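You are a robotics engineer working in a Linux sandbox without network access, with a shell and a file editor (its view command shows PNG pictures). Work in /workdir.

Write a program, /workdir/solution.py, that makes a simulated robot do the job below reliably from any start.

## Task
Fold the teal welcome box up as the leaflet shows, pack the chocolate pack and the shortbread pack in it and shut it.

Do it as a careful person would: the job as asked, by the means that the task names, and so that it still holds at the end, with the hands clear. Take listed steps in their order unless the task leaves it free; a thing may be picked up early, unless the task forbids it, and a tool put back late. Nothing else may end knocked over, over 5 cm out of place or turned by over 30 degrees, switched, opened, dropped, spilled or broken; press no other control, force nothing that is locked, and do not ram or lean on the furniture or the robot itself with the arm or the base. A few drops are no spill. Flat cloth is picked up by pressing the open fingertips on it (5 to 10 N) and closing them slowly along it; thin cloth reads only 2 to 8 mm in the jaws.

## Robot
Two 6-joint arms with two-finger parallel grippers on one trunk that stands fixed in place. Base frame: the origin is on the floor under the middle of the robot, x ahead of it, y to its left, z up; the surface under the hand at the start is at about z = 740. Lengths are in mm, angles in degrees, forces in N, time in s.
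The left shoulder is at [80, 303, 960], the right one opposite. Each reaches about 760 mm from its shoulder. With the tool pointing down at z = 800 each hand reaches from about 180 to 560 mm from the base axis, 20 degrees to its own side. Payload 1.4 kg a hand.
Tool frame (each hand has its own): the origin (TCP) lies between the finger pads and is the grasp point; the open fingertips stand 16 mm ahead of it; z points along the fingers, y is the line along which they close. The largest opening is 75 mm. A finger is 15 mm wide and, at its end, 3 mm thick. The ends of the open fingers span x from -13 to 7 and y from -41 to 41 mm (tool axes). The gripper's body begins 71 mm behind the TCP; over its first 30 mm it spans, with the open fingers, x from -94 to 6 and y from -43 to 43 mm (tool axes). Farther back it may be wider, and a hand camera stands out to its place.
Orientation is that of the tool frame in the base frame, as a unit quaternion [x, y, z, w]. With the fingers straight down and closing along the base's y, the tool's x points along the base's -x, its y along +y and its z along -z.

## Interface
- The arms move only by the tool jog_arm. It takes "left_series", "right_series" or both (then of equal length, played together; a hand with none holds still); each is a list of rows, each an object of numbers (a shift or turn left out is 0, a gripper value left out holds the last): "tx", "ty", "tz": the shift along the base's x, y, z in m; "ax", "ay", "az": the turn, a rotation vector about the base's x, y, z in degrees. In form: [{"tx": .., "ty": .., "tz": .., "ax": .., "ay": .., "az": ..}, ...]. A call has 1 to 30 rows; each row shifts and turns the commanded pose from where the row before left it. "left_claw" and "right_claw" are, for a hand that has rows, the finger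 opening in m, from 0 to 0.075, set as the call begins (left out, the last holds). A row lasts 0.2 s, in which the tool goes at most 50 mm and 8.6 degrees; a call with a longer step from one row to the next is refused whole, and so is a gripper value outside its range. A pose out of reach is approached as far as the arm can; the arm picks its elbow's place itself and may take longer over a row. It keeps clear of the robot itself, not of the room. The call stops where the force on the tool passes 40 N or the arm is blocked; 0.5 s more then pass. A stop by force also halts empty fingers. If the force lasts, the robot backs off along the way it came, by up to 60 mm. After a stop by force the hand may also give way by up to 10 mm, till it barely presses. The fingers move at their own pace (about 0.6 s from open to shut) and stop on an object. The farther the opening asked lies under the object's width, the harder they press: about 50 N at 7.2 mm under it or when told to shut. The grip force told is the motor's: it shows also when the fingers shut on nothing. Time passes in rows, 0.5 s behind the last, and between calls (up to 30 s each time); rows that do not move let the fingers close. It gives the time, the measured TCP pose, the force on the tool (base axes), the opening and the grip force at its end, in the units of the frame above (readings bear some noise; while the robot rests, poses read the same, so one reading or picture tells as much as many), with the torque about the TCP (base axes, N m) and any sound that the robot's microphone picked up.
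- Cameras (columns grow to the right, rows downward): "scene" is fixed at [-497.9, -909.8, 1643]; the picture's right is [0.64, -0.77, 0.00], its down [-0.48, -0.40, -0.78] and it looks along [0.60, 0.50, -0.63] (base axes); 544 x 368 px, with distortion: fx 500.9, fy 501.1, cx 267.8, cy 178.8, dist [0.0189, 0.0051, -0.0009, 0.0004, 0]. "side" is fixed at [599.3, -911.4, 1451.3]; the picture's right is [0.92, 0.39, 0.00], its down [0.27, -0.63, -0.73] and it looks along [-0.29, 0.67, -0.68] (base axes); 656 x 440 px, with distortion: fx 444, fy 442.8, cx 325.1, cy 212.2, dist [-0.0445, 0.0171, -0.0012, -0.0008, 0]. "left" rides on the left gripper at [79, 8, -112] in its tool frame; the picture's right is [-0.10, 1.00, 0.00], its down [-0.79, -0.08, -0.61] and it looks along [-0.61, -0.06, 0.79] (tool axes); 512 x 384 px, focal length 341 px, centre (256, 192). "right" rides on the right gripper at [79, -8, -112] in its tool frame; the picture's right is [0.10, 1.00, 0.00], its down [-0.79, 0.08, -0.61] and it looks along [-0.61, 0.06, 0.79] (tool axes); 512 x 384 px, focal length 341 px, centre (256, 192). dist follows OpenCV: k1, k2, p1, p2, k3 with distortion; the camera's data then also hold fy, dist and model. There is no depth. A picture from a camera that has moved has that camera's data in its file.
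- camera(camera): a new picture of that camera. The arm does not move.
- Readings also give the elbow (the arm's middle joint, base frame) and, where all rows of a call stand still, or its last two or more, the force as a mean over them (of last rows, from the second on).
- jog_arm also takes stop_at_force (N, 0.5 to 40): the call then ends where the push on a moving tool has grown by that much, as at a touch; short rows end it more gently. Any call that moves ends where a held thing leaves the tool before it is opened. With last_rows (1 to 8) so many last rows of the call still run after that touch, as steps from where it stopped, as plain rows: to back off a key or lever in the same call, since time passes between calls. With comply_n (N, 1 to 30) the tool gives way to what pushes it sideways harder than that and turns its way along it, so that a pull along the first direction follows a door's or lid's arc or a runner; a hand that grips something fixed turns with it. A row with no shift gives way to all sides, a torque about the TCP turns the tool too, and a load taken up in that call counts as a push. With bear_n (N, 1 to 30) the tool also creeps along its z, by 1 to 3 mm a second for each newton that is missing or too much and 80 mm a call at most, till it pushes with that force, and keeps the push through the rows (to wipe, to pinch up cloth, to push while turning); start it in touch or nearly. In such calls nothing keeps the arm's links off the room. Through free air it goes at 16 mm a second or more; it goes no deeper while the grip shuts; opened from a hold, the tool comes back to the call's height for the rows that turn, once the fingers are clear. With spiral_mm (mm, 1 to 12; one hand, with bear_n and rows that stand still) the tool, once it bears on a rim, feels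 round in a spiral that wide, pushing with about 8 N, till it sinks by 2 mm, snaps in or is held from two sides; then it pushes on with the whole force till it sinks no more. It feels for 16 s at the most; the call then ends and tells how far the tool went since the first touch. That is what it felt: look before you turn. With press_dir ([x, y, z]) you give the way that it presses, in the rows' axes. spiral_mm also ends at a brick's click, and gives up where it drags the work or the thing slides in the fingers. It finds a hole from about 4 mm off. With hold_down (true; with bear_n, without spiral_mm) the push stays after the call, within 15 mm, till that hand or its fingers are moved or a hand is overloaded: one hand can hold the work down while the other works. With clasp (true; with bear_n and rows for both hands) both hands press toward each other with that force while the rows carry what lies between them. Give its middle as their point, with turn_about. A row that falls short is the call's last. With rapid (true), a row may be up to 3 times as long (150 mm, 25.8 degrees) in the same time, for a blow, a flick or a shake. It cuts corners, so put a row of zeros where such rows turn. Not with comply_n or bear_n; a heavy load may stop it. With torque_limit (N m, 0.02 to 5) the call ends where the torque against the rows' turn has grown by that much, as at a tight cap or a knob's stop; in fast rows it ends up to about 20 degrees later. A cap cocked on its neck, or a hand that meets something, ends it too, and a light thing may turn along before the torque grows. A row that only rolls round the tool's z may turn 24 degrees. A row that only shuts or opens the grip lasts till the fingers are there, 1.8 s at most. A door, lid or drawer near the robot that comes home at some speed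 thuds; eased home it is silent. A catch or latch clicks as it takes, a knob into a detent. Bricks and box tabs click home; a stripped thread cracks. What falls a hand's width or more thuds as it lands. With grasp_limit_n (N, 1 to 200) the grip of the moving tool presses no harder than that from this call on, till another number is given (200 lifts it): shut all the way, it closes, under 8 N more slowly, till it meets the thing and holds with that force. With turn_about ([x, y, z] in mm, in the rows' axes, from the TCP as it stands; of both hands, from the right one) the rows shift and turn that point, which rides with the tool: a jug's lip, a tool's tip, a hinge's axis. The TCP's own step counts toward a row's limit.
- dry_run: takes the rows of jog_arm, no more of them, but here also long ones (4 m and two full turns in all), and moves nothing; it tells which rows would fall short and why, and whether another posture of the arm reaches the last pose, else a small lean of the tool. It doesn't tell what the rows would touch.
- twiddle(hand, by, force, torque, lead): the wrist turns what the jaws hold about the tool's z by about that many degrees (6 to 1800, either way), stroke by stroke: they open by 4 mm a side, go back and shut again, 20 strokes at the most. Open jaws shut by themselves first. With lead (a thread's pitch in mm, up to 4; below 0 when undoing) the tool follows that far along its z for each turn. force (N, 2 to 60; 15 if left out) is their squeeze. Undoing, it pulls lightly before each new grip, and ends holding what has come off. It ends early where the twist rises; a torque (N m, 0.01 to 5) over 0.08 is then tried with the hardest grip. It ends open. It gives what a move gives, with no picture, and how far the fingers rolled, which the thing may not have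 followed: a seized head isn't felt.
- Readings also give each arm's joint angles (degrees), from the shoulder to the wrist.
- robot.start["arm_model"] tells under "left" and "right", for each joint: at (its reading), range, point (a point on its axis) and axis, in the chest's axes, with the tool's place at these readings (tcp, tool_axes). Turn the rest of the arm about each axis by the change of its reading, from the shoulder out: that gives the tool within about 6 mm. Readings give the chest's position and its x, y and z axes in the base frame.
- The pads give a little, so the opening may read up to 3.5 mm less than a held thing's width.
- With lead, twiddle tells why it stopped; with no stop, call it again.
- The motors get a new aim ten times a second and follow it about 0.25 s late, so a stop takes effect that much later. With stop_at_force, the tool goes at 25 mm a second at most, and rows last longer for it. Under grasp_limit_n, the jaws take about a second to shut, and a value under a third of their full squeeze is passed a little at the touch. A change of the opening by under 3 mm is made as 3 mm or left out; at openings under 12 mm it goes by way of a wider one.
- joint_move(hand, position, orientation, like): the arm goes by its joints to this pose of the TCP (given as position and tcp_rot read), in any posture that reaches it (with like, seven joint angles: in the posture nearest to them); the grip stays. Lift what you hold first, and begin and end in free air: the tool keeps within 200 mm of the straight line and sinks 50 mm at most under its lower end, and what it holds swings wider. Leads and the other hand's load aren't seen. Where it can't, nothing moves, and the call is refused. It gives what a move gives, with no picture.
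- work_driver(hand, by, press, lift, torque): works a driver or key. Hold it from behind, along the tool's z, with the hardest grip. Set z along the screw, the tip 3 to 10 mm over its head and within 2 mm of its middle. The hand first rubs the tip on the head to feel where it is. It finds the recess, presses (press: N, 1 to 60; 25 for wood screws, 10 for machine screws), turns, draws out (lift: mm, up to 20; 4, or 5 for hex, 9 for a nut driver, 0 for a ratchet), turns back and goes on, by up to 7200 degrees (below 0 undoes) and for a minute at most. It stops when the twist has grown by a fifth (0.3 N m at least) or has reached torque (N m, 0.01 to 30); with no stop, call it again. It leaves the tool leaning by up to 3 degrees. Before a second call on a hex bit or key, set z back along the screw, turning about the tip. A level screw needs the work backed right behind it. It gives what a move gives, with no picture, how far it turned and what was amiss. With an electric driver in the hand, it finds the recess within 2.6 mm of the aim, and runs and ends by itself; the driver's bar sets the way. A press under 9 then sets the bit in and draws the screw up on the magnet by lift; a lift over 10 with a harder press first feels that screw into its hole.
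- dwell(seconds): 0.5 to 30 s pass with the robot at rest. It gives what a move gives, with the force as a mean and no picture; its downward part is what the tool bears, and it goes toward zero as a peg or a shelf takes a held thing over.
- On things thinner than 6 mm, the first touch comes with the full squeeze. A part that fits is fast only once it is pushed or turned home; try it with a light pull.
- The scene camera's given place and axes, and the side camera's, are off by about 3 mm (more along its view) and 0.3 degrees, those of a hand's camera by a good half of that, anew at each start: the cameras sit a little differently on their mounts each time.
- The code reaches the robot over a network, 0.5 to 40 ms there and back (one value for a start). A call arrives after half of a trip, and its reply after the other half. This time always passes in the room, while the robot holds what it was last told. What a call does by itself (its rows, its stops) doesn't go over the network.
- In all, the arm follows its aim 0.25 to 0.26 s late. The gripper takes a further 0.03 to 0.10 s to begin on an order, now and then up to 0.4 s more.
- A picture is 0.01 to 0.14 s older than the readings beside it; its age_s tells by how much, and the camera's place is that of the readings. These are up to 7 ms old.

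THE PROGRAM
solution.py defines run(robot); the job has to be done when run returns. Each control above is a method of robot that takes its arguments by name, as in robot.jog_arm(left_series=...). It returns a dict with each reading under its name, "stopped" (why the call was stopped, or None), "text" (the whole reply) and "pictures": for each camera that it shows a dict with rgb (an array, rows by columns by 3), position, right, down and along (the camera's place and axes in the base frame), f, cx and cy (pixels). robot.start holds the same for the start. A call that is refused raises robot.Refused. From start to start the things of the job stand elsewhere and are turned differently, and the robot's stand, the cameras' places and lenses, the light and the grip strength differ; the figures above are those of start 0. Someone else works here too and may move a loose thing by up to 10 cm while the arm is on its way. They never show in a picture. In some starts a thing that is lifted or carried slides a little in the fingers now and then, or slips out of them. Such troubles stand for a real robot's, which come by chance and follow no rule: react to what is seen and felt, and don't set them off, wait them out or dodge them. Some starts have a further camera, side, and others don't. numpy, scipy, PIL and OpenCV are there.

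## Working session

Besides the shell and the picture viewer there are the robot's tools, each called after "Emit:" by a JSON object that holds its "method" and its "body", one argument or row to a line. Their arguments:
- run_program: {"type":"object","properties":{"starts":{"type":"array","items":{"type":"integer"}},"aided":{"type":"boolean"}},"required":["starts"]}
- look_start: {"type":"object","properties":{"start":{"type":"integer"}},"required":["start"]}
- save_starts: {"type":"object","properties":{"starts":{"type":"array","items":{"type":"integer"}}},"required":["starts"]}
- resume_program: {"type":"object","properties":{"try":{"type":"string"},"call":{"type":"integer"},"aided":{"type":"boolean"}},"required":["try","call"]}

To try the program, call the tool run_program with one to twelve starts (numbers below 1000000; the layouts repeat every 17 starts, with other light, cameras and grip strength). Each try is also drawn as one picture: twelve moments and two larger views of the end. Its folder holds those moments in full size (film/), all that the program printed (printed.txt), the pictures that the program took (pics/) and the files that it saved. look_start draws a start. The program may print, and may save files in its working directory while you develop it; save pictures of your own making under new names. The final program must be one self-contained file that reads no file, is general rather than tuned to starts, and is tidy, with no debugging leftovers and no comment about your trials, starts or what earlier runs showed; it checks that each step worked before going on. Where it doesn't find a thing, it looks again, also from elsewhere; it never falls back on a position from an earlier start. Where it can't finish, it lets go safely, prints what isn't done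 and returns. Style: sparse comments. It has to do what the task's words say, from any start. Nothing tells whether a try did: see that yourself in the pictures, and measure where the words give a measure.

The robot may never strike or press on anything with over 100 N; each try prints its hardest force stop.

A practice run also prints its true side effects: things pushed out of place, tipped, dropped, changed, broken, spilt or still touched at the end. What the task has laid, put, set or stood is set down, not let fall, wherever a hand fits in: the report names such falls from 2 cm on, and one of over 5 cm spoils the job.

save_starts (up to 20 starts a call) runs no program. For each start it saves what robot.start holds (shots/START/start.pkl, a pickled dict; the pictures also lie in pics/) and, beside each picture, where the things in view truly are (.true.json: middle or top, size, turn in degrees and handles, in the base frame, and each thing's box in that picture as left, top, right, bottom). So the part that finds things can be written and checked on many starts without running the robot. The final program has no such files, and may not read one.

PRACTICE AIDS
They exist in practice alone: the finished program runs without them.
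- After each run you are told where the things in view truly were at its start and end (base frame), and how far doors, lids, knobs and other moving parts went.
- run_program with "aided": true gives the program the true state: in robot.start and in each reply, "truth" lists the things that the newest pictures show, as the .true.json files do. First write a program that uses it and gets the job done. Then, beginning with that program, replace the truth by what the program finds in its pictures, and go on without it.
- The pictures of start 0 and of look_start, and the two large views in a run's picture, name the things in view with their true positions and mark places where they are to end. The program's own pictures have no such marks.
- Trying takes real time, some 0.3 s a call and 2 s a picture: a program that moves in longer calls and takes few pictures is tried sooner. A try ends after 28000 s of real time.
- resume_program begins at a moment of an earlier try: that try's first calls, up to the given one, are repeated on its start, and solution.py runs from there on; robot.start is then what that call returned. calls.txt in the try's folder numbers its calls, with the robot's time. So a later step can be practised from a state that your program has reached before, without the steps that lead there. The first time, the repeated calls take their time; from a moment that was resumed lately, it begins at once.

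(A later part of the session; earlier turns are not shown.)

```bash
cd /workdir/dev; cat harness.py xb.py x21.py; cat G X
```

```text
import pickle as _pk, copy as _cp, os as _os
np.set_printoptions(precision=1, suppress=True, linewidth=200)
_LOG = open('log.txt', 'w'); MOCK = bool(_os.environ.get('MOCK'))
def log(*a):
    print(*a, file=_LOG, flush=True)
class Spy:
    def __init__(self, robot, n=0):
        self._r, self.n, self.start, self.Refused = robot, n, robot.start, robot.Refused
        self.truth, self.trace, self.job, self.t, self.loud, self.said = {}, [], None, 0, 0, {}
        self.note(robot.start)
    def note(self, r):
        for t in r.get('truth') or []:
            self.truth[t['name'].replace('teal welcome ', '')] = t
    def __getattr__(self, name):
        f = getattr(self._r, name)
        def call(**k):
            r = f(**k); self.n += 1; self.note(r); self.t = r.get('time', self.t)
            extra = [l for l in r['text'].split('\n') if l and not l.startswith(('stops so far', 'time', 'left_', 'right_', 'chest', 'right joints', 'left joints', 'taken', 'stops so far'))]
            if extra:
                self.loud = getattr(self, 'loud', 0) + 1 if 'out of reach' in extra[0] else 0
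                if self.loud < 4: log('   !', self.n, name, ' | '.join(extra).replace('out of reach, approached as far as the arm can', 'short')[:260])
            self.trace.append((self.n, name, k, {a: b for a, b in r.items() if a != 'pictures'}, {h: (a.cmd, a.push.copy(), a.synced) for h, a in self.job.arms.items()} if self.job else None))
            return r
        return call
    SHORT = {'right side': 'side+', 'left side': 'side-', 'right front ear': 'front ear+', 'left front ear': 'front ear-', 'right back ear': 'back ear+', 'left back ear': 'back ear-', 'front wall': 'front', 'wall top': 'top', 'inner wall': 'inner', 'back wall': 'back', 'lid': 'lid', 'lid flap': 'flap', 'right lid wing': 'wing+', 'left lid wing': 'wing-'}
    def angles(self):
        return {s: self.truth['box ' + n]['now'] for n, s in self.SHORT.items() if 'box ' + n in self.truth}
    def pack_error(self, name, pack):
        t = self.truth.get(name + ' pack')
        if not t or not pack: return '-'
        return f"err {(pack.centre - t['centre']).round(0)} {(pack.yaw / RAD - t['yaw'] + 90) % 180 - 90:.0f} true {t['centre']} y{t['yaw']:.0f} t{t['tilt']}"
    def tell(self):
        b = self.truth.get('box')
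        if not b: return ''
        return f"T {b['centre'][0]:.0f},{b['centre'][1]:.0f} y{b['yaw']:.0f} " + (f"z{b['centre'][2]:.0f} t{b['tilt']} " if b['tilt'] or b['centre'][2] > 743 else '') + self.news()
    def news(self):
        out = {k: v for k, v in self.angles().items() if abs(v - self.said.get(k, 0)) > 1.6}; self.said.update(out)
        return ' '.join(f"{k.replace('ront ','').replace('ack ','')}={v:.0f}" for k, v in out.items())
def save(job, tag, say=True):
    d = {'arms': {h: dict(a.__dict__) for h, a in job.arms.items()}, 'x': job.belief.x, 'P': job.belief.P, 'n': job.robot.n, 'truth': job.robot.truth,
         'job': {k: v for k, v in job.__dict__.items() if k not in ('arms', 'belief', 'robot', 'packs')}, 'packs': {n: dict(p.__dict__) for n, p in job.packs.items()}}
    _pk.dump(d, open(f'ck_{tag}.pkl', 'wb'))
    if say: log('== checkpoint', tag, 'call', job.robot.n, 't', job.robot.t)
def load(cls, robot, path):
    d = _pk.load(open(path, 'rb')); job = cls.__new__(cls); job.__dict__.update(d['job'])
    job.robot = Spy(robot, d['n']); job.robot.truth = {**d['truth'], **job.robot.truth}; job.robot.job = job; job.arms = {}
    for h, a in d['arms'].items():
        job.arms[h] = Arm.__new__(Arm); job.arms[h].__dict__.update({k: v for k, v in a.items() if not hasattr(Arm, k)})
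    job.packs = {}
    for n, p in d.get('packs', {}).items(): job.packs[n] = Pack.__new__(Pack); job.packs[n].__dict__.update(p)
    job.holder = None; job.squeezes = getattr(job, 'squeezes', 0); job.rim = getattr(job, 'rim', np.array([150, 500.])); job.belief = Belief(job.arms, job.packs); job.belief.x, job.belief.P = d['x'], d['P']; job.belief.calibrate()
    if MOCK: robot.adopt(job)
    return job
def finish(job):
    _pk.dump(job.robot.trace, open('trace.pkl', 'wb'))

_look = Cell.look
def _logged_look(self, name, *sweep):
    if MOCK: return True
    pic = self.picture(name)
    _pk.dump((name, pic, {h: dict(a.__dict__) for h, a in self.arms.items()}, self.belief.x.copy(), self.belief.P.copy(), dict(self.robot.truth)), open(f'v{self.robot.n:03d}.pkl', 'wb'))
    v, share = self.belief.update(name, pic, *sweep)
    log('look', self.robot.n, name, round(share, 2), self.belief.place[:2], round(self.belief.place[2] / RAD, 1), 'err', ' '.join(f"{k.replace('ront ','').replace('ack ','')}{self.belief.angle(k) - v:+.0f}" for k, v in self.robot.angles().items() if abs(self.belief.angle(k) - v) > 2.5), '|', self.robot.tell())
    return share > SURE
Cell.look = _logged_look
def snap(self, name):
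    if MOCK: return
    pic = self.picture(name)
    _pk.dump((name, pic, {h: dict(a.__dict__) for h, a in self.arms.items()}, self.belief.x.copy(), self.belief.P.copy(), dict(self.robot.truth)), open(f'v{self.robot.n:03d}.pkl', 'wb'))
Cell.snap = snap
def _note(self, tag, P=None, *more):
    s = ''
    if hasattr(P, 'foot'):
        A = self.arms[P.hand]; t = P.tips(A) - P.origin
        s = f"in {t[0] @ P.out:.1f} {t[0][2]:.1f} out {t[1] @ P.out:.1f} {t[1][2]:.1f} w {A.width} g {A.grip} F {A.force[2]:.0f}"
    elif isinstance(P, str):
        A = self.arms[P]; p, R = A.pose(); s = f'tip {self.in_box(p + 16 * R[:, 2])} w {A.width}'
    log(self.robot.n, tag, s, *more, self.robot.tell())
Cell.note = _note
def tell_angles(J, guess={}):
    for n, a in (guess if MOCK else J.robot.angles()).items(): J.belief.expect(n, a, 1.5)
_check = Cell.check
def _told_check(J, hand, name, spread=10.0):
    if MOCK: J.survey(hand); return J.belief.angle(name)
    n = J.robot.n; _check(J, hand, name, spread)
    log('   seen', name, round(J.belief.angle(name)), 'true', round(J.robot.angles().get(name, -99)), 'in', J.robot.n - n)
    return J.belief.angle(name)
Cell.check = _told_check
def begin(robot):
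    robot = Spy(robot); J = Job(robot); robot.job = J
    return J
def resume(robot, path):
    J = load(Job, robot, '/workdir/runs/' + path)
    for a in J.arms.values():
        if not MOCK and a.hand + '_position' in robot.start: a.read(robot.start)
    return J
def guarded(J, f):
    import traceback, time
    t = time.process_time()
    try: f()
    except Trouble as e: log('END', e)
    except Exception: log(traceback.format_exc())
    finally: log('cpu', round(time.process_time() - t), 'calls', J.robot.n, 'time', J.robot.t); finish(J)
def run(robot):
    J = begin(robot)
    def f():
        J.explore(); save(J, 'cal'); J.finish()
    guarded(J, f)
#!/bin/bash
# usage: G folder width [grep -v pattern]
sed 's/ T \([0-9]*,-*[0-9]*\) y/ \1 y/; s/; the commanded.*//; s/np.float64//g; s/\(\.[0-9]\)[0-9]\{4,\}/\1/g; s/  */ /g; s/(the readings are from after the stop)//' /workdir/runs/$1/log.txt | grep -vE "${3:-^look| nip|checkpoint}" | cut -c1-${2:-150}
#!/bin/bash
# usage: X checkpoint 'python statements using J'
cd /workdir/dev
cat > xx.py <<F
def run(robot):
    J = resume(robot, '$1')
    def f():
        $2
    guarded(J, f)
F
./build.sh harness.py xb.py xx.py
```

```bash
cd /workdir/dev; cat kin.py arm.py
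```

```text
import numpy as np
import cv2
from scipy.spatial.transform import Rotation as Rot

TABLE = 740.0
SIGN = {'left': 1.0, 'right': -1.0}
Q_LO = np.radians([-148, -88, -88, -88, -88, -118])
Q_HI = np.radians([148, 118, 85, 88, 88, 118])
TOOL0 = np.array([[0, 0, 1], [0, 1, 0], [-1, 0, 0.0]])
DOWN = np.diag([-1.0, 1, -1])


def rx(a):
    c, s = np.cos(a), np.sin(a)
    return np.array([[1, 0, 0], [0, c, -s], [0, s, c]])


def ry(a):
    c, s = np.cos(a), np.sin(a)
    return np.array([[c, 0, s], [0, 1, 0], [-s, 0, c]])


def rz(a):
    c, s = np.cos(a), np.sin(a)
    return np.array([[c, -s, 0], [s, c, 0], [0, 0, 1]])


def rot(v):
    return cv2.Rodrigues(np.asarray(v, float))[0]


def rotvec(R):
    return Rot.from_matrix(R).as_rotvec()


def unit(v):
    v = np.asarray(v, float)
    return v / np.linalg.norm(v)


def chain(hand, q):
    """Joint origins, joint axes and the tool pose for six joint angles."""
    p0 = np.array([60.0, 300 * SIGN[hand], 960])
    R0 = rz(q[0])
    p1 = p0 + 20 * R0[:, 0]
    R1 = R0 @ ry(q[1])
    p2 = p1 + 264 * R1[:, 2]
    R2 = R1 @ ry(q[2])
    p3 = p2 + R2 @ [245, 0, 60]
    R3 = R2 @ ry(q[3])
    p4 = p3 + 74 * R3[:, 0]
    R4 = R3 @ rz(q[4])
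    R5 = R4 @ rx(q[5])
    axes = np.array([R0[:, 2], R0[:, 1], R0[:, 1], R0[:, 1], R3[:, 2], R4[:, 0]])
    return np.array([p0, p1, p2, p3, p4, p4]), axes, p4 + R5 @ [166.3, 0, -44], R5 @ TOOL0


def fk(hand, q):
    return chain(hand, q)[2:]


def ik(hand, p, R):
    """Joint angles for a tool pose, and the least distance to a joint limit in radians."""
    w = p - 44 * R[:, 0] - 166.3 * R[:, 2] - [60, 300 * SIGN[hand], 960]
    q0 = np.arctan2(w[1], w[0])
    B = rz(q0).T
    w, M = B @ w, B @ R @ TOOL0.T
    q4 = np.arcsin(np.clip(M[1, 0], -1, 1))
    pitch = np.arctan2(-M[2, 0], M[0, 0])
    if pitch < -np.pi / 2:
        pitch += 2 * np.pi
    N = (ry(pitch) @ rz(q4)).T @ M
    q5 = np.arctan2(N[2, 1], N[1, 1])
    x, z = w[0] - 20 - 74 * np.cos(pitch), w[2] + 74 * np.sin(pitch)
    a, b, d = 264.0, np.hypot(245, 60), np.hypot(x, z)
    bend = np.arccos(np.clip((d * d - a * a - b * b) / (2 * a * b), -1, 1))
    q1 = np.arctan2(x, z) - np.arctan2(b * np.sin(bend), a + b * np.cos(bend))
    q2 = bend - np.arctan2(245, 60)
    q = np.array([q0, q1, q2, pitch - q1 - q2, q4, q5])
    margin = min((q - Q_LO).min(), (Q_HI - q).min(), (a + b - 4 - d) / 100)
    return q, margin


def read_pose(reply, hand):
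    return (np.array(reply[hand + '_position'], float),
            Rot.from_quat(reply[hand + '_tcp_rot']).as_matrix())


def read_joints(reply, hand):
    j = np.radians(reply[hand + '_joint angles'])
    s = SIGN[hand]
    return np.array([-s * j[0], j[1], j[3] - np.pi / 2, j[4], s * (j[5] - np.pi / 2), -s * j[6]])
from kin import *
from contextlib import suppress
from functools import lru_cache

# ---------------------------------------------------------------- arms

RAD = np.pi / 180
UP = np.array([0, 0, 1.0])
# Calibration: joint zeros, base shift, base tilt, sag, backlash, link lengths, camera shift and turn.
CAL_MEAN = np.r_[np.zeros(11), np.array([0.05, 0, 0.5, 0.5]) * RAD, np.full(6, -0.1 * RAD), np.zeros(10)]
CAL_SD = np.r_[np.array([2, 1.5, 1.5, 3.5, 3.5, 3.5]) * RAD, 10, 10, 10, 0.5 * RAD, 0.5 * RAD,
               np.array([0.12, 0.12, 0.6, 0.6]) * RAD, np.full(6, 0.08 * RAD), 1.5, 1.5, 1.5, 1.5,
               1.2, 1.2, 1.2, np.full(3, 0.2 * RAD)]
STIFF = np.array([80, 80, 80, 10, 10, 10.0])
# How far each joint trails its command: by friction, by friction under load, at rest, and by sag under load.
TRAIL_MEAN = np.array([[0.45, 1.55, 0.9, 1.15, 1.2, 0.8], [0, 0.3, 0, 0, 0, 0], [0, -0.2, 0.3, -0.15, 0, 0], [0] * 6]).T * RAD
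TRAIL_SD = np.array([[0.15, 0.3, 0.25, 0.3, 0.3, 0.25], [0.01, 0.2, 0.05, 0.1, 0.05, 0.05],
                     [0.05, 0.5, 0.6, 0.3, 0.1, 0.1], [0.01, 0.3, 0.2, 0.3, 0.15, 0.15]]).T * RAD
LOAD_MID, LOAD_SPAN = np.array([0, 7.5, 4.6, 0.3, 0, 0]), np.array([1, 4, 1, 0.6, 0.4, 0.4])


JITTER = np.array([0.08, 0.1, 0.2, 0.12, 0.1, 0.1]) * RAD
JOINT_SETS = [np.array([k >> j & 1 for j in range(6)], bool) for k in range(1, 64)]


def gravity(hand, q):
    return joint_loads(hand, tuple(q))


@lru_cache(8)
def joint_loads(hand, q):
    o, axes, _, R = chain(hand, q)
    centres = np.array([(o[1] + o[2]) / 2, (o[2] + o[3]) / 2, (o[3] + o[4]) / 2,
                        o[4] + 20 * R[:, 2], o[4] + 75 * R[:, 2]])
    weight = np.array([14.4, 9.6, 4.6, 3.9, 6.9]) / 1000
    lever = [weight[max(j - 1, 0):] @ (centres[max(j - 1, 0):] - o[j]) for j in range(6)]
    return np.array([a[1] * m[0] - a[0] * m[1] for a, m in zip(axes, lever)])


def jacobian(hand, q, point=(0, 0, 0)):
    o, axes, p, R = chain(hand, q)
    return np.vstack([np.cross(axes, p + R @ point - o).T, axes.T])


def real_fk(hand, q, cal, way=0.0):
    """The true tool pose at the motor readings q, the joints having last moved in the sense of way."""
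    load = gravity(hand, q)
    q = q + cal[:6] + cal[15:21] * way
    q[1:5] += cal[11:15] * load[1:5]
    R = rx(cal[9]) @ ry(cal[10]) @ rz(q[0])
    p = np.array([60, 300 * SIGN[hand], 960]) + cal[6:9] + 20 * R[:, 0]
    R = R @ ry(q[1])
    p = p + (264 + cal[21]) * R[:, 2]
    R = R @ ry(q[2])
    p = p + R @ [245 + cal[22], 0, 60]
    R = R @ ry(q[3])
    p = p + (74 + cal[23]) * R[:, 0]
    R = R @ rz(q[4]) @ rx(q[5])
    return p + R @ [166.3 + cal[24], 0, -44], R @ TOOL0


def finger_points(width, side):
    """Convex pieces of one finger, in the tool frame."""
    levels = [(16, -5, 3), (0, -20, 6.5), (-40, -57, 20), (-58, -94, 27), (-72, -94, 27)]
    rings = [[(x, side * (width / 2 + y), z) for x in (6.5, x0) for y in (0, thick)] for z, x0, thick in levels]
    return [np.array(a + b, float) for a, b in zip(rings, rings[1:])]


def cuboid(lo, hi):
    return np.array([(x, y, z) for x in (lo[0], hi[0]) for y in (lo[1], hi[1]) for z in (lo[2], hi[2])], float)


def hand_pieces(width):
    half = max(45, width / 2 + 27)
    return finger_points(width, 1) + finger_points(width, -1) + [
        cuboid((-94, -half, -101), (7, half, -60)), cuboid((-80, -32, -200), (-13, 32, -101)),
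        cuboid((-15, -14, -131), (75, 14, -117)), cuboid((72, -24, -142), (106, 24, -106))]


def arm_links(hand, q):
    """The ends of the links and of the wrist's motor, all about 42 mm in radius."""
    o, axes, _, _ = chain(hand, q)
    knee = o[2] + rz(q[0]) @ ry(q[1] + q[2]) @ [55, 0, 58]
    return np.array([(o[1], o[2]), (o[2], knee), (knee, o[3]), (o[3], o[4]), (o[4], o[4] + 76 * axes[4])])


def arm_spine(hand, q):
    return np.vstack([np.linspace(a, b, int(np.linalg.norm(b - a) / 36) + 2)[1:] for a, b in arm_links(hand, q)])


class Arm:
    def __init__(self, hand, start):
        self.hand = hand
        self.cal = CAL_MEAN.copy()
        self.trail, self.trail_var = TRAIL_MEAN.copy(), np.array([np.diag(sd ** 2) for sd in TRAIL_SD])
        self.cmd = read_pose(start, hand)
        self.synced = True
        self.read(start)
        self.aim, self.push = self.q.copy(), np.zeros(6)
        p, R = self.cmd
        cam = start['pictures'][hand]
        self.mount = (R.T @ (cam['position'] - p), R.T @ camera_axes(cam))

    def read(self, reply):
        self.q = ik(self.hand, *read_pose(reply, self.hand))[0]
        self.width, self.grip = reply[self.hand + '_width'], reply[self.hand + '_grip_force']
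        self.force = np.array(reply[self.hand + '_wrist_force'])
        self.behind = ik(self.hand, *self.cmd)[0] - self.q
        lag, sag = self.band(self.q)
        self.way = np.clip((self.behind - sag) / (0.3 * lag), -1, 1)

    def band(self, q):
        """Half the width and the middle of the band of commands that leave each joint standing at q."""
        load = (gravity(self.hand, q) - LOAD_MID) / LOAD_SPAN
        return self.trail[:, 0] + self.trail[:, 1] * load, self.trail[:, 2] + self.trail[:, 3] * load

    def learn(self, moved):
        """Refine the bands after a free move that ended with these joint steps."""
        load = (gravity(self.hand, self.q) - LOAD_MID) / LOAD_SPAN
        for j in np.flatnonzero(np.abs(moved) > 0.7 * RAD):
            h = np.array([self.push[j], self.push[j] * load[j], 1, load[j]])
            gain = self.trail_var[j] @ h / (h @ self.trail_var[j] @ h + (0.25 * RAD) ** 2)
            self.trail[j] += gain * np.clip(self.behind[j] - h @ self.trail[j], -RAD, RAD)
            self.trail_var[j] += np.diag([1, 0, 4, 0]) * (0.02 * RAD) ** 2 - np.outer(gain, h @ self.trail_var[j])

    def pose(self):
        return real_fk(self.hand, self.q, self.cal, self.way)

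    def camera(self, cal):
        p, R = real_fk(self.hand, self.q, cal, self.way)
        return p + R @ (self.mount[0] + cal[25:28]), R @ rot(cal[28:31]) @ self.mount[1]

    def solve(self, p, R):
        """Motor angles that bring the true tool to this pose, and their margin."""
        pn, Rn = np.array(p, float), R
        for _ in range(4):
            q = ik(self.hand, pn, Rn)[0]
            pt, Rt = real_fk(self.hand, q, self.cal)
            pn, Rn = pn + p - pt, R @ Rt.T @ Rn
        return ik(self.hand, pn, Rn)

    def strain(self, q, force, point=(0, 0, 16)):
        """How far the joints' commands must lead for a push, kept short of what counts as a blocked arm."""
        lead = jacobian(self.hand, q, point)[:3].T @ force / 1000 / STIFF
        return lead * min(1, 112 / (np.linalg.norm(jacobian(self.hand, q)[:3] @ lead) + 1e-9))

    def command(self, q, force=None, point=(0, 0, 16)):
        """The command that leads the joints to q against their friction, with a push of the tool's point on top."""
        self.push = np.clip(self.push + (q - self.aim) / (0.08 * RAD), -1, 1)
        self.aim = q
        strain = np.zeros(6)
        if force is not None:
            strain = self.strain(q, force, point)
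            if force[2] < -2:
                self.push[1] = 1
        lag, sag = self.band(q)
        return np.clip(q + strain + lag * self.push + sag, Q_LO + 0.02, Q_HI - 0.02)

    def row(self, q):
        p, R = fk(self.hand, q)
        step = np.r_[(p - self.cmd[0]) / 1000, np.degrees(rotvec(R @ self.cmd[1].T))]
        self.cmd = (p, R)
        return step


def claw_value(width):
    return float(np.clip(width, 0, 75)) / 1000


def camera_axes(cam):
    return Rot.from_matrix(np.c_[cam['right'], cam['down'], cam['along']]).as_matrix()


def between(a, b, t):
    return a[0] + (np.asarray(b[0], float) - a[0]) * t, rot(rotvec(b[1] @ a[1].T) * t) @ a[1]


def line(a, b, step=25.0, turn=5.0):
    """Poses from a (left out) to b, at most step mm and turn degrees apart."""
    n = max(np.linalg.norm(np.subtract(b[0], a[0])) / step, np.linalg.norm(rotvec(b[1] @ a[1].T)) / RAD / turn, 1)
    n = int(np.ceil(n))
    return [between(a, b, (k + 1) / n) for k in range(n)]


class Trouble(Exception):
    pass


class Slip(Trouble):
    pass


class Rig:
    """Both arms, moved by true tool poses."""

    def __init__(self, robot):
        self.robot = robot
        self.arms = {h: Arm(h, robot.start) for h in SIGN}
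        self.heard = ''

    def take(self, reply):
        for arm in self.arms.values():
            if arm.hand + '_position' in reply:
                arm.read(reply)
            if reply.get('stopped'):
                arm.synced = False
        self.heard += ' '.join(s for s in reply['text'].split('\n') if 'heard' in s)
        if reply.get('stopped'):
            raise (Slip if 'left the tool' in reply['stopped'] else Trouble)(reply['stopped'].split(';')[0])
        return reply

    def sync(self, arm):
        p, R = fk(arm.hand, arm.q)
        arm.cmd, arm.synced = (p, R), True
        arm.aim, arm.push = arm.q.copy(), np.zeros(6)
        self.take(self.robot.joint_move(hand=arm.hand, position=p.tolist(),
                                        orientation=Rot.from_matrix(R).as_quat().tolist()))

    def play(self, commands, claws=None, rest=1, **options):
        """Send joint commands, a list for each hand; those of two hands are played together."""
        n = max(len(c) for c in commands.values())
        steps = {h: [] for h in commands}
        for k in range(n):
            new = {h: self.arms[h].row(c[min(k, len(c) - 1)]) for h, c in commands.items()}
            parts = int(np.ceil(max(max(np.linalg.norm(s[:3]) / 0.048, np.linalg.norm(s[3:]) / 8.4, 1e-9)
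                                    for s in new.values())))
            for h, s in new.items():
                steps[h] += [s / parts] * parts
        for h in steps:
            steps[h] += [np.zeros(6)] * rest
        for k in range(0, len(next(iter(steps.values()))), 30):
            args = {h + '_series': [dict(zip(('tx', 'ty', 'tz', 'ax', 'ay', 'az'), map(float, s))) for s in rows[k:k + 30]]
                    for h, rows in steps.items()}
            args.update({h + '_claw': claw_value(w) for h, w in (claws or {}).items()})
            reply = self.take(self.robot.jog_arm(**args, **options))
            if 'out of reach' in reply['text']:
                for h in commands:
                    self.arms[h].synced = False
                return False
        return True

    def follow(self, paths, claws=None, force=None, rest=1, point=(0, 0, 16), **options):
        """Lead the hands through true poses, one each row."""
        commands = {}
        for h, path in paths.items():
            arm = self.arms[h]
            if not arm.synced:
                self.sync(arm)
            commands[h] = [arm.command(arm.solve(*pose[:2])[0], pose[2] if len(pose) > 2 else (force or {}).get(h), point)
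                           for pose in path]
        return self.play(commands, claws, rest, **options)

    def target(self, hand):
        arm = self.arms[hand]
        return real_fk(hand, arm.aim if arm.synced else arm.q, arm.cal)

    def go(self, hand, p, R, step=25.0, turn=5.0, claw=None, force=None, rest=1, **options):
        return self.follow({hand: line(self.target(hand), (p, R), step, turn)}, None if claw is None else {hand: claw},
                           {hand: force}, rest, **options)

    def grip(self, hand, width, rows=3, **options):
        return self.take(self.robot.jog_arm(**{hand + '_series': [{'tx': 0.0}] * rows, hand + '_claw': claw_value(width)}, **options))

    def land(self, hand, p, R, point, rise=12.0, within=1.8, care=np.diag([1.0, 1, 0])):
        """Set a point of the hand down, and again with a correction while the readings put it beside its place."""
        shift = np.zeros(3)
        for k in range(5):
            self.go(hand, p + shift + rise * UP, R, 12, rest=0)
            self.go(hand, p + shift - 3 * UP, R, 5)
            at, axes = self.arms[hand].pose()
            error = care @ (p + R @ point - at - axes @ point)
            if np.linalg.norm(error) < within + 0.3 * k:
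                break
            shift += 0.85 * error
        return error

    def settle(self, hand, p, R, within=1.0, tries=5, point=(0, 0, 16), lever=25):
        """Bring a point of a free hand to its place by the readings, with the joints that answer best."""
        arm = self.arms[hand]
        goal = p + R @ point
        for k in range(tries + 1):
            at, axes = arm.pose()
            error = np.r_[goal - at - axes @ point, lever * rotvec(R @ axes.T)]
            if np.linalg.norm(error) < within or k == tries:
                return np.linalg.norm(error)
            J = jacobian(hand, arm.q, point) * np.repeat([1, lever], 3)[:, None]
            lag, sag = arm.band(arm.q)
            taut = (arm.behind - sag) / lag
            reach = np.linalg.norm(J[:3], axis=0)
            best = (np.inf, None)
            for use in JOINT_SETS:
                step = np.zeros(6)
                step[use] = np.linalg.solve(J[:, use].T @ J[:, use] + 100 * np.eye(use.sum()), J[:, use].T @ error)
                doubt = JITTER * reach * np.where(taut * np.sign(step) > 0.6, 1, 1.6) * use
                cost = ((J @ step - error) ** 2).sum() + (doubt ** 2).sum()
                best = min(best, (cost, step), key=lambda b: b[0])
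            step, now = best[1], arm.q + arm.behind
            fresh = arm.q + step + sag + 0.9 * lag * np.sign(step)
            nudge = np.where(taut * np.sign(step) > 0.8, now + step, fresh)
            arm.aim, arm.push = arm.q + step, np.where(step != 0, np.sign(step), np.clip(taut, -1, 1))
            self.play({hand: [np.where(step != 0, nudge, now)]})
```

```bash
cd /workdir/dev; cat box.py plan.py job.py
```

```text
from arm import *

# ---------------------------------------------------------------- the box

HALF = 1.5
FLOOR = TABLE + HALF


def mirrored(points):
    return [(-x, y) for x, y in points][::-1]


def make_panels():
    """Name: parent, a point of the crease, the crease's axis, outline on the flat blank (x right, y to the lid)."""
    def both(half):
        return half + mirrored(half)
    panels = {
        'base': (None, None, None, both([(91.5, -81.5), (91.5, 81.5)])),
        'front': ('base', (0, -81.5), (-1, 0), both([(93.5, -130.7), (93.5, -81.5)])),
        'top': ('front', (0, -130.7), (-1, 0), both([(88.5, -137.4), (88.5, -130.7)])),
        'inner': ('top', (0, -137.4), (-1, 0),
                  both([(34, -185.5), (35, -188.6), (66, -188.6), (67, -185.5), (86, -185.5), (88.5, -137.4)])),
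        'back': ('base', (0, 81.5), (1, 0), both([(91, 81.5), (91, 130.6)])),
        'lid': ('back', (0, 130.6), (1, 0), both([(87.2, 130.6), (87.2, 283.7)])),
        'flap': ('lid', (0, 283.7), (1, 0), both([(82.3, 283.7), (71, 324.5)]))}
    halves = {
        'side': ('base', (91.5, 0), (0, -1), [(91.5, -78.3), (140.7, -78.3), (140.7, 78.3), (91.5, 78.3)]),
        'front ear': ('side', (0, -78.3), (-1, 0), [(95, -139), (129, -139), (138.7, -118.2), (138.7, -78.3), (95, -78.3)]),
        'back ear': ('side', (0, 78.3), (1, 0), [(95, 78.3), (138.7, 78.3), (138.7, 114), (129, 135), (95, 135)]),
        'wing': ('lid', (87.2, 0), (0, -1),
                 [(87.2, 137.3), (99.6, 141), (110.2, 152), (120.4, 168), (128, 182), (128, 262), (87.2, 277.3)])}
    for sign, mark in ((1, '+'), (-1, '-')):
        for name, (parent, at, axis, outline) in halves.items():
            panels[name + mark] = (parent + mark if parent == 'side' else parent, (sign * at[0], at[1]),
                                   (axis[0], sign * axis[1]), outline if sign > 0 else mirrored(outline))
    return panels


PANELS = make_panels()
NAMES = list(PANELS)
CREASES = NAMES[1:]
OUTLINES = [np.array([(x, y, 0.0) for x, y in PANELS[n][3]]) for n in NAMES]
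MOVED_BY = np.zeros((len(NAMES), len(CREASES)), bool)
for _k, _name in enumerate(CREASES):
    MOVED_BY[_k + 1] = MOVED_BY[NAMES.index(PANELS[_name][0])]
    MOVED_BY[_k + 1, _k] = True
CREASE_AT, CREASE_AXIS = (np.array([(*PANELS[name][k], 0.0) for name in CREASES]) for k in (1, 2))


def panel_frames(place, angles):
    """Rotation and shift of each panel from the flat blank to the room; place is x, y and yaw."""
    Rs, ts = [rz(place[2])], [np.array([place[0], place[1], FLOOR])]
    for name, angle in zip(CREASES, angles):
        parent, at, axis, _ = PANELS[name]
        k, at = NAMES.index(parent), np.array([*at, 0.0])
        turn = rot(np.array([*axis, 0.0]) * angle)
        Rs.append(Rs[k] @ turn)
        ts.append(ts[k] + Rs[k] @ (at - turn @ at))
    return np.array(Rs), np.array(ts)


def panel_frame(state, name):
    """One panel's frame. A state is the place, the creases' angles, and how far the box is rolled over its back edge."""
    parent, at, axis, _ = PANELS[name]
    if parent is None:
        turn, edge = rx(-state[-1]), np.array([0, 82.0, 0])
        return rz(state[2]) @ turn, rz(state[2]) @ (edge - turn @ edge) + [state[0], state[1], FLOOR]
    (R, t), at = panel_frame(state, parent), np.array([*at, 0.0])
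    turn = rot(np.array([*axis, 0.0]) * state[3 + CREASES.index(name)])
    return R @ turn, t + R @ (at - turn @ at)


def shaped(state, shape):
    """A state with other angles (degrees, by crease) or another place."""
    state = state.copy()
    for name, value in shape.items():
        if name == 'place':
            state[:3] = value
        else:
            state[3 + (CREASES + ['roll']).index(name)] = value * RAD
    return state


def edge_samples(step=5.0):
    """Points on the panels' edges: panel, point, outward normal, and the crease that the edge lies on or -1."""
    out = []
    for k, outline in enumerate(OUTLINES):
        for a, b in zip(outline, np.roll(outline, -1, 0)):
            length = np.linalg.norm(b - a)
            along = (b - a) / length
            normal = np.array([along[1], -along[0], 0])
            crease = -1
            for c, name in enumerate(CREASES):
                parent, at, axis, _ = PANELS[name]
                on_line = all(abs((e[0] - at[0]) * axis[1] - (e[1] - at[1]) * axis[0]) < 0.01 for e in (a, b))
                if on_line and NAMES[k] in (name, parent):
                    crease = c
            if length > 11:
                out += [(k, a + along * t, normal, crease) for t in np.linspace(3, length - 3, int(length / step))]
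    return [np.array(column) for column in zip(*out)]


EDGE_PANEL, EDGE_POINT, EDGE_NORMAL, EDGE_CREASE = edge_samples()
FINE = 4
BLANK = np.full((560 * FINE, 320 * FINE), -1, np.int16)
for _k, _outline in enumerate(OUTLINES):
    cv2.fillPoly(BLANK, [np.int32(np.round((_outline[:, :2] + [160, 210]) * FINE * 16))], _k, shift=4)


def cast(origin, rays, Rs, ts):
    """The panel that each ray from one point meets first (or -1), and whether it meets a teal face or a cut edge."""
    o = np.float32(np.einsum('ki,kij->kj', origin - ts, Rs))
    d = np.float32(Rs.transpose(0, 2, 1) @ rays.T)
    d[:, 2] = np.where(np.abs(d[:, 2]) < 1e-6, 1e-6, d[:, 2])
    own = np.arange(len(NAMES))[:, None]
    best, face = np.full(d[:, 0].shape, np.inf, np.float32), None
    for level in (-1, 0, 1):
        s = (level * HALF * np.sign(d[:, 2]) - o[:, 2:]) / d[:, 2]
        cell = cv2.remap(BLANK, *(np.clip(o[:, j:j + 1] + (160, 210)[j] + s * d[:, j], -9, 600) * FINE for j in (0, 1)),
                         cv2.INTER_NEAREST, borderValue=-1)
        face = cell >= 0 if face is None else face
        best = np.where((cell == own) & (s > 0), np.minimum(best, s), best)
    first, each = best.argmin(0), np.arange(len(rays))
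    met = np.isfinite(best[first, each])
    return np.where(met, first, -1), met & face[first, each]
from table import *
from functools import lru_cache
from scipy.spatial import ConvexHull, cKDTree

# ---------------------------------------------------------------- room to move


def surface(corners, step):
    points = [corners]
    for a, b, c in corners[ConvexHull(corners).simplices]:
        n = int(max(np.linalg.norm(b - a), np.linalg.norm(c - a), np.linalg.norm(c - b)) / step) + 1
        i, j = np.indices((n + 1, n + 1)).reshape(2, -1)
        points.append(a + (np.outer(i, b - a) + np.outer(j, c - a))[i + j <= n] / n)
    points = np.vstack(points)
    return points[np.unique(np.round(points / step), axis=0, return_index=True)[1]]


@lru_cache(None)
def hand_cloud(width):
    return np.vstack([surface(piece, 6 if k in (0, 4) else 14) for k, piece in enumerate(hand_pieces(width))])


PANEL_CLOUDS = []
for _k in range(len(NAMES)):
    _cells = np.argwhere(BLANK[::5 * FINE, ::5 * FINE] == _k)[:, ::-1] * 5.0 - [160, 210]
    PANEL_CLOUDS.append(np.vstack([np.c_[_cells, np.zeros(len(_cells))], EDGE_POINT[EDGE_PANEL == _k]]))


def box_cloud(place, angles):
    return np.vstack([c @ R.T + t for c, R, t in zip(PANEL_CLOUDS, *panel_frames(place, angles))])


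def box_distance(points, corners):
    return np.linalg.norm(np.maximum(np.maximum(corners.min(0) - points, points - corners.max(0)), 0), axis=1).min()


MAST = cuboid((-60, -50, 0), (45, 50, 1500))
NOTHING = np.array([[3000, 0, 1000.0]])


class Space:
    """What one hand has to keep clear of."""

    def __init__(self, arm, other, postures, things, brushed, fixtures):
        """postures: the joint angles and openings that the other arm has or will have."""
        self.arm = arm
        poses = [(*real_fk(other.hand, q, other.cal), width) for q, width in postures]
        self.other_hand = cKDTree(np.vstack([hand_cloud(round(width)) @ R.T + p for p, R, width in poses]))
        self.other_arm = cKDTree(np.vstack([arm_spine(other.hand, q) for q, _ in postures]))
        self.things, self.brushed, self.fixtures = cKDTree(things), cKDTree(brushed), cKDTree(fixtures)

    def guarded(self, q, width):
        """Distance of a commanded pose from where the robot's own guard would hold it back."""
        p, R = fk(self.arm.hand, q)
        local = hand_cloud(round(width))
        return min(box_distance(local[local[:, 0] < 8] @ R.T + p, PLATFORM) - 43,
                   box_distance(local[local[:, 0] >= 8] @ R.T + p, PLATFORM) - 29)

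    def rate(self, poses):
        """How well the hand fits into these poses (position, axes, opening, push): 1 is roomy, under 0 it does not."""
        solved = [self.arm.solve(*pose[:2]) for pose in poses]
        marks = [min(margin for _, margin in solved) / RAD - 6]
        if marks[0] < 0 or max(np.abs(a[0] - b[0]).max() for a in solved for b in solved) > 3.3:
            return -1.0
        work = rest = guard = np.inf
        for (p, R, width, push), (q, _) in zip(poses, solved):
            local = hand_cloud(round(width))
            cloud = local @ R.T + p
            upper = cloud[local[:, 2] < -20]
            work = min(work, self.things.query(cloud, distance_upper_bound=20)[0].min(),
                       self.brushed.query(upper, distance_upper_bound=20)[0].min(), upper[:, 2].min() - TABLE)
            rest = min(rest, self.gaps(q, width)[1])
            lead = self.arm.strain(q, push)
            guard = min(guard, self.guarded(q, width), self.guarded(q + lead, width))
            marks.append(min((q + lead - Q_LO).min(), (Q_HI - q - lead).min()) / RAD - 3)
        self.marks = np.array([min(marks) / 16, (work - 4) / 14, (rest - 10) / 25, (guard - 8) / 20])
        return min(self.marks.min(), 1)

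    def gaps(self, q, width):
        """Distances to the work and the table, and to the robot and the furniture."""
        p, R = real_fk(self.arm.hand, q, self.arm.cal)
        cloud, spine = hand_cloud(round(width)) @ R.T + p, arm_spine(self.arm.hand, q)

        def near(tree, points, bound=70):
            return min(tree.query(points, distance_upper_bound=bound)[0].min(), bound)
        work = min(near(self.things, cloud), cloud[:, 2].min() - TABLE)
        rest = min(near(self.other_hand, cloud), near(self.other_arm, cloud, 112) - 42, near(self.other_hand, spine, 112) - 42,
                   near(self.other_arm, spine, 154) - 84, near(self.fixtures, cloud), near(self.fixtures, spine, 112) - 42,
                   box_distance(cloud, PLATFORM) - 12, self.guarded(q, width) + 15, box_distance(cloud, MAST), box_distance(spine, MAST) - 42)
        return work, rest


def joint_line(hand, a, b, step=40.0, turn=7.0):
    reach = np.linalg.norm(jacobian(hand, (a + b) / 2) @ (b - a) * [1, 1, 1, 0, 0, 0])
    n = int(np.ceil(max(reach / step, np.abs(b - a).max() / RAD / turn, 1)))
    return [a + (b - a) * (k + 1) / n for k in range(n)]


def frame(z, y):
    """Tool axes with the fingers along z and closing as nearly along y as can be."""
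    z = unit(z)
    y = unit(y - z * (z @ y))
    return np.c_[np.cross(y, z), y, z]


def heading(degrees):
    return np.array([np.cos(degrees * RAD), np.sin(degrees * RAD), 0])


def leaning(toward, lean, spin):
    """Tool axes: fingers down with the camera on the side spin, then tipped by lean so that they point toward a heading."""
    return rot(np.cross(heading(toward), UP) * lean * RAD) @ rz((spin - 180) * RAD) @ DOWN
from plan import *


class Cell(Rig):
    """The robot with what it knows of the table."""

    def __init__(self, robot):
        super().__init__(robot)
        self.packs, self.fixtures, self.rim, self.holder, self.squeezes = {}, NOTHING, None, None, 0
        self.belief = Belief(self.arms, self.packs)
        self.random = np.random.default_rng(0)

    def spot(self, x, y, z=0.0):
        """A point of the box's frame (z over the table) in the room."""
        place = self.belief.place
        return rz(place[2]) @ [x, y, z] + [place[0], place[1], TABLE]

    def way(self, x, y, z=0.0):
        return rz(self.belief.place[2]) @ [x, y, z]

    def in_box(self, p):
        return (p - self.spot(0, 0)) @ rz(self.belief.place[2])

    def space(self, hand, skip=None, postures=None):
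        """The room for a hand. Work on the panels in skip leaves these out, and lets the fingertips brush what they hang on."""
        frames = [panel_frame(self.belief.state, name) for name in NAMES]
        clouds = {name: cloud @ R.T + t for name, cloud, (R, t) in zip(NAMES, PANEL_CLOUDS, frames)}
        brushed = clouds.pop(PANELS[skip[0]][0], NOTHING) if skip else NOTHING
        things = np.vstack([cloud for name, cloud in clouds.items() if name not in (skip or ())] +
                           [surface(pack.corners(), 6) for pack in self.packs.values()] + [NOTHING])
        other = self.arms[OTHER[hand]]
        return Space(self.arms[hand], other, postures or [(other.q, other.width)],
                     things if skip is None else things[things[:, 2] > TABLE + 8], brushed, self.fixtures)

    def beside(self, move):
        """The room for the other hand during a move."""
        arm = self.arms[move.hand]
        return self.space(OTHER[move.hand], (), [(arm.solve(*pose[:2])[0], pose[2]) for pose in move.outline(True)])

    def choose(self, moves, skip):
        """The moves that fit while the other hand is parked, best first. A move has a hand, an outline of poses and a cost."""
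        spaces = {hand: self.space(hand, skip, [(ik(OTHER[hand], *HOME[OTHER[hand]])[0], 75)]) for hand in SIGN}
        for move in moves:
            move.fit = spaces[move.hand].rate(move.outline())
        return sorted((move for move in moves if move.fit > 0), key=lambda move: move.cost - move.fit)

    def route(self, hand, goal, width, space=None, room=25.0):
        """Joint rows from here to the goal angles that keep clear of everything, or None."""
        arm, space = self.arms[hand], space or self.space(hand)
        start = arm.aim if arm.synced else arm.q
        first_width = max(width, arm.width)
        ends = np.array([space.gaps(start, first_width), space.gaps(goal, width)])

        def raised(q, by):
            p, R = fk(hand, q)
            inward = unit([60 - p[0], 300 * SIGN[hand] - p[1], 0])
            for lean, back in ((0, 0), (10, 0), (20, 0), (20, 40), (30, 80)):
                up, margin = ik(hand, p + by * UP + back * inward, rot(np.cross(UP, inward) * lean * RAD) @ R)
                if margin > 0.05:
                    return up
            return q

        def clear(rows, slack):
            tips = np.array([fk(hand, q)[0] for q in [start] + rows])
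            gone = np.cumsum(np.linalg.norm(np.diff(tips, axis=0), axis=1))
            for q, s in zip(rows, gone):
                need = np.minimum(room, (ends + 0.25 * np.maximum([[s - slack], [gone[-1] - s - slack]], 0)).min(0) - 3)
                if (np.array(space.gaps(q, first_width if s < 120 else width)) < need).any():
                    return False
            return True
        home = ik(hand, *HOME[hand])[0]
        detours = [(0, 0, []), (0, 60, []), (60, 0, []), (60, 60, []), (120, 120, []), (200, 200, []),
                   (60, 60, [home]), (140, 140, [home]), (220, 220, [home])]
        for slack, (first, last, via) in [(0, detour) for detour in detours] + [(70, detour) for detour in detours[3:]]:
            stops = [start] + ([raised(start, first)] if first else []) + via + ([raised(goal, last)] if last else []) + [goal]
            if clear([q for a, b in zip(stops, stops[1:]) for q in joint_line(hand, a, b, 20, 5)], slack):
                return [q for a, b in zip(stops, stops[1:]) for q in joint_line(hand, a, b)]
        return None

    def travel(self, hand, p, R, width=None, room=25.0):
        arm = self.arms[hand]
        if not arm.synced:
            self.sync(arm)
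        goal, margin = arm.solve(p, R)
        rows = self.route(hand, goal, arm.width if width is None else width, room=room) if margin > 0.02 else None
        if rows is None:
            raise Trouble(f'the {hand} hand has no free way to {np.round(p)}')
        self.run_rows(hand, rows, width)

    def run_rows(self, hand, rows, width=None):
        arm = self.arms[hand]
        rows = rows[:-1] + [rows[-1] + 0.3 * (([arm.aim] + rows)[-2] - rows[-1]), rows[-1]]
        moved = rows[-1] - ([arm.aim] * 3 + rows)[-4]
        if self.play({hand: [arm.command(q) for q in rows]}, None if width is None else {hand: width}):
            arm.learn(moved * (moved * arm.push > 0) * (np.abs(arm.push) == 1))

    def picture(self, name):
        return self.robot.camera(camera=name)['pictures'][name]

    def look(self, name, *sweep):
        return self.belief.update(name, self.picture(name), *sweep)[1] > SURE

    def worth(self, hand, q):
        """How much a picture from these joint angles would tell."""
        belief, arm = self.belief, self.arms[hand]
        blank = dict(rgb=np.zeros((384, 512, 3), np.uint8), f=340.6, cx=256, cy=192)
        kept, arm.q = arm.q, q
        view = belief.view(hand, blank)
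        A = belief.sensitivity(hand, blank)
        arm.q = kept
        uv, _, J, _ = visible_edges(view, belief.place, belief.angles)
        J = J[view.inside(uv, 100, 15)]
        H = J.T @ J
        noise = np.diag(np.r_[np.full(3, 0.6), np.full(3, 0.12 * RAD), np.zeros(len(H) - 6)] ** 2)
        H = H @ np.linalg.inv(np.eye(len(H)) + noise @ H)
        return np.linalg.slogdet(np.eye(len(H)) + A @ belief.P @ A.T @ H)[1] * min(1, len(J) / 60)

    def vantage(self, hand, centre, spread, distances, worth, sight=(-0.42, 0, 0.9), tries=24):
        """Take the hand's camera to the best of some places from which it sees a point."""
        arm, space = self.arms[hand], self.space(hand)
        if not arm.synced:
            self.sync(arm)
        unsure = np.sqrt(np.trace(self.belief.P[self.belief.SLOT[hand], self.belief.SLOT[hand]][3:6, 3:6])) > 4 * RAD
        options = []
        for _ in range(800):
            aim = centre + np.r_[self.random.uniform(-spread, spread, 2), 0]
            ahead = bearing(hand, aim)
            R = leaning(ahead + self.random.uniform(-90, 90), self.random.uniform(-10, 40), ahead + 180 + self.random.uniform(-95, 95))
            way = R @ unit(sight)
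            p = aim - way * self.random.uniform(*distances) - R @ arm.mount[0]
            q, margin = ik(hand, p, R)
            if margin > 0.15 and way[2] < -0.5 and abs(p[1]) < 540 and min(space.gaps(q, 75)) > (60 if unsure else 35):
                options.append((worth(q, way) - 0.7 * np.abs(q - arm.q).max(), len(options), q))
                if len(options) == tries:
                    break
        for _, _, q in sorted(options, reverse=True)[:6]:
            rows = self.route(hand, q, 75, space, 45 if unsure else 25)
            if rows:
                self.run_rows(hand, rows, 75)
                return True
        return False

    def survey(self, hand, at=None, spread=110.0, sweep=()):
        """Look at the box from where the hand's camera learns most about it."""
        return (self.vantage(hand, self.spot(0, 30) if at is None else at, spread, (210, 360), lambda q, way: self.worth(hand, q))
                and self.look(hand, *sweep))

    def peer(self, hand, at, distance, sight=(-0.42, 0, 0.9)):
        """A steep view of a point on the table, or None."""
        if self.vantage(hand, np.r_[at[:2], TABLE], 8, (distance, distance + 70), lambda q, way: -20 * way[2], sight):
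            return self.belief.view(hand, self.picture(hand))
        return None

    def locate(self, hand):
        for tries in range(6):
            if self.survey(hand):
                return
            self.belief.loosen(5, 2, 2 * tries)
            if tries % 2:
                self.look('scene')
        raise Trouble('the box is not to be seen where it was')

    def check(self, hand, name, spread=10.0):
        """See where a crease has come to rest."""
        self.belief.expect(name, self.belief.angle(name), spread)
        self.belief.loosen(6, 2)
        k, scores = NAMES.index(name), np.zeros(len(SWEEP))
        for tries in range(5):
            R, t = (part[k] for part in panel_frames(self.belief.place, self.belief.angles))
            seen = self.survey(hand, (R @ OUTLINES[k].mean(0) + t) * [1, 1, 0] + TABLE * UP, 45 + 15 * tries, (name, scores))
            lead = scores.max() - scores[np.abs(SWEEP - SWEEP[scores.argmax()]) > 12].max()
            if seen and lead > 16 - 4 * tries and self.belief.doubt(name) < 2 + tries:
                return self.belief.angle(name)
            self.belief.expect(name, self.belief.angle(name), spread)
            if not seen:
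                self.belief.loosen(creases=6)
        raise Trouble(f'the {name} is not to be seen')

    def review(self, hand, names, shapes):
        """See which of some sets of angles these creases have; the first one takes the most room."""
        states, merits = [shaped(self.belief.state, dict(zip(names, shape))) for shape in shapes], np.zeros(len(shapes))
        middle = panel_frame(states[0], names[0])[0] @ OUTLINES[NAMES.index(names[0])].mean(0) + panel_frame(states[0], names[0])[1]
        for _ in range(3):
            self.belief.assume(states[0])
            if self.vantage(hand, middle, 50, (270, 380), lambda q, way: self.worth(hand, q)):
                picture = self.picture(hand)
                for k, state in enumerate(states):
                    self.belief.assume(state)
                    for name in names:
                        self.belief.expect(name, self.belief.angle(name), 7)
                    merits[k] += self.belief.match(hand, picture, np.zeros(len(NAMES), bool))[1].merit
                self.note('review', None, merits)
            if np.diff(np.sort(merits))[-1] > 80:
                break
        self.belief.assume(states[merits.argmax()])

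    def park(self, hand):
        if np.linalg.norm(self.arms[hand].pose()[0] - HOME[hand][0]) > 40:
            self.travel(hand, *HOME[hand])


def bearing(hand, p):
    return np.degrees(np.arctan2(p[1] - 300 * SIGN[hand], p[0] - 60))


OTHER = {'left': 'right', 'right': 'left'}
HOME = {h: (np.array([290, 400 * s, 990.0]), leaning(20 * s, 15, 180 + 20 * s)) for h, s in SIGN.items()}
```

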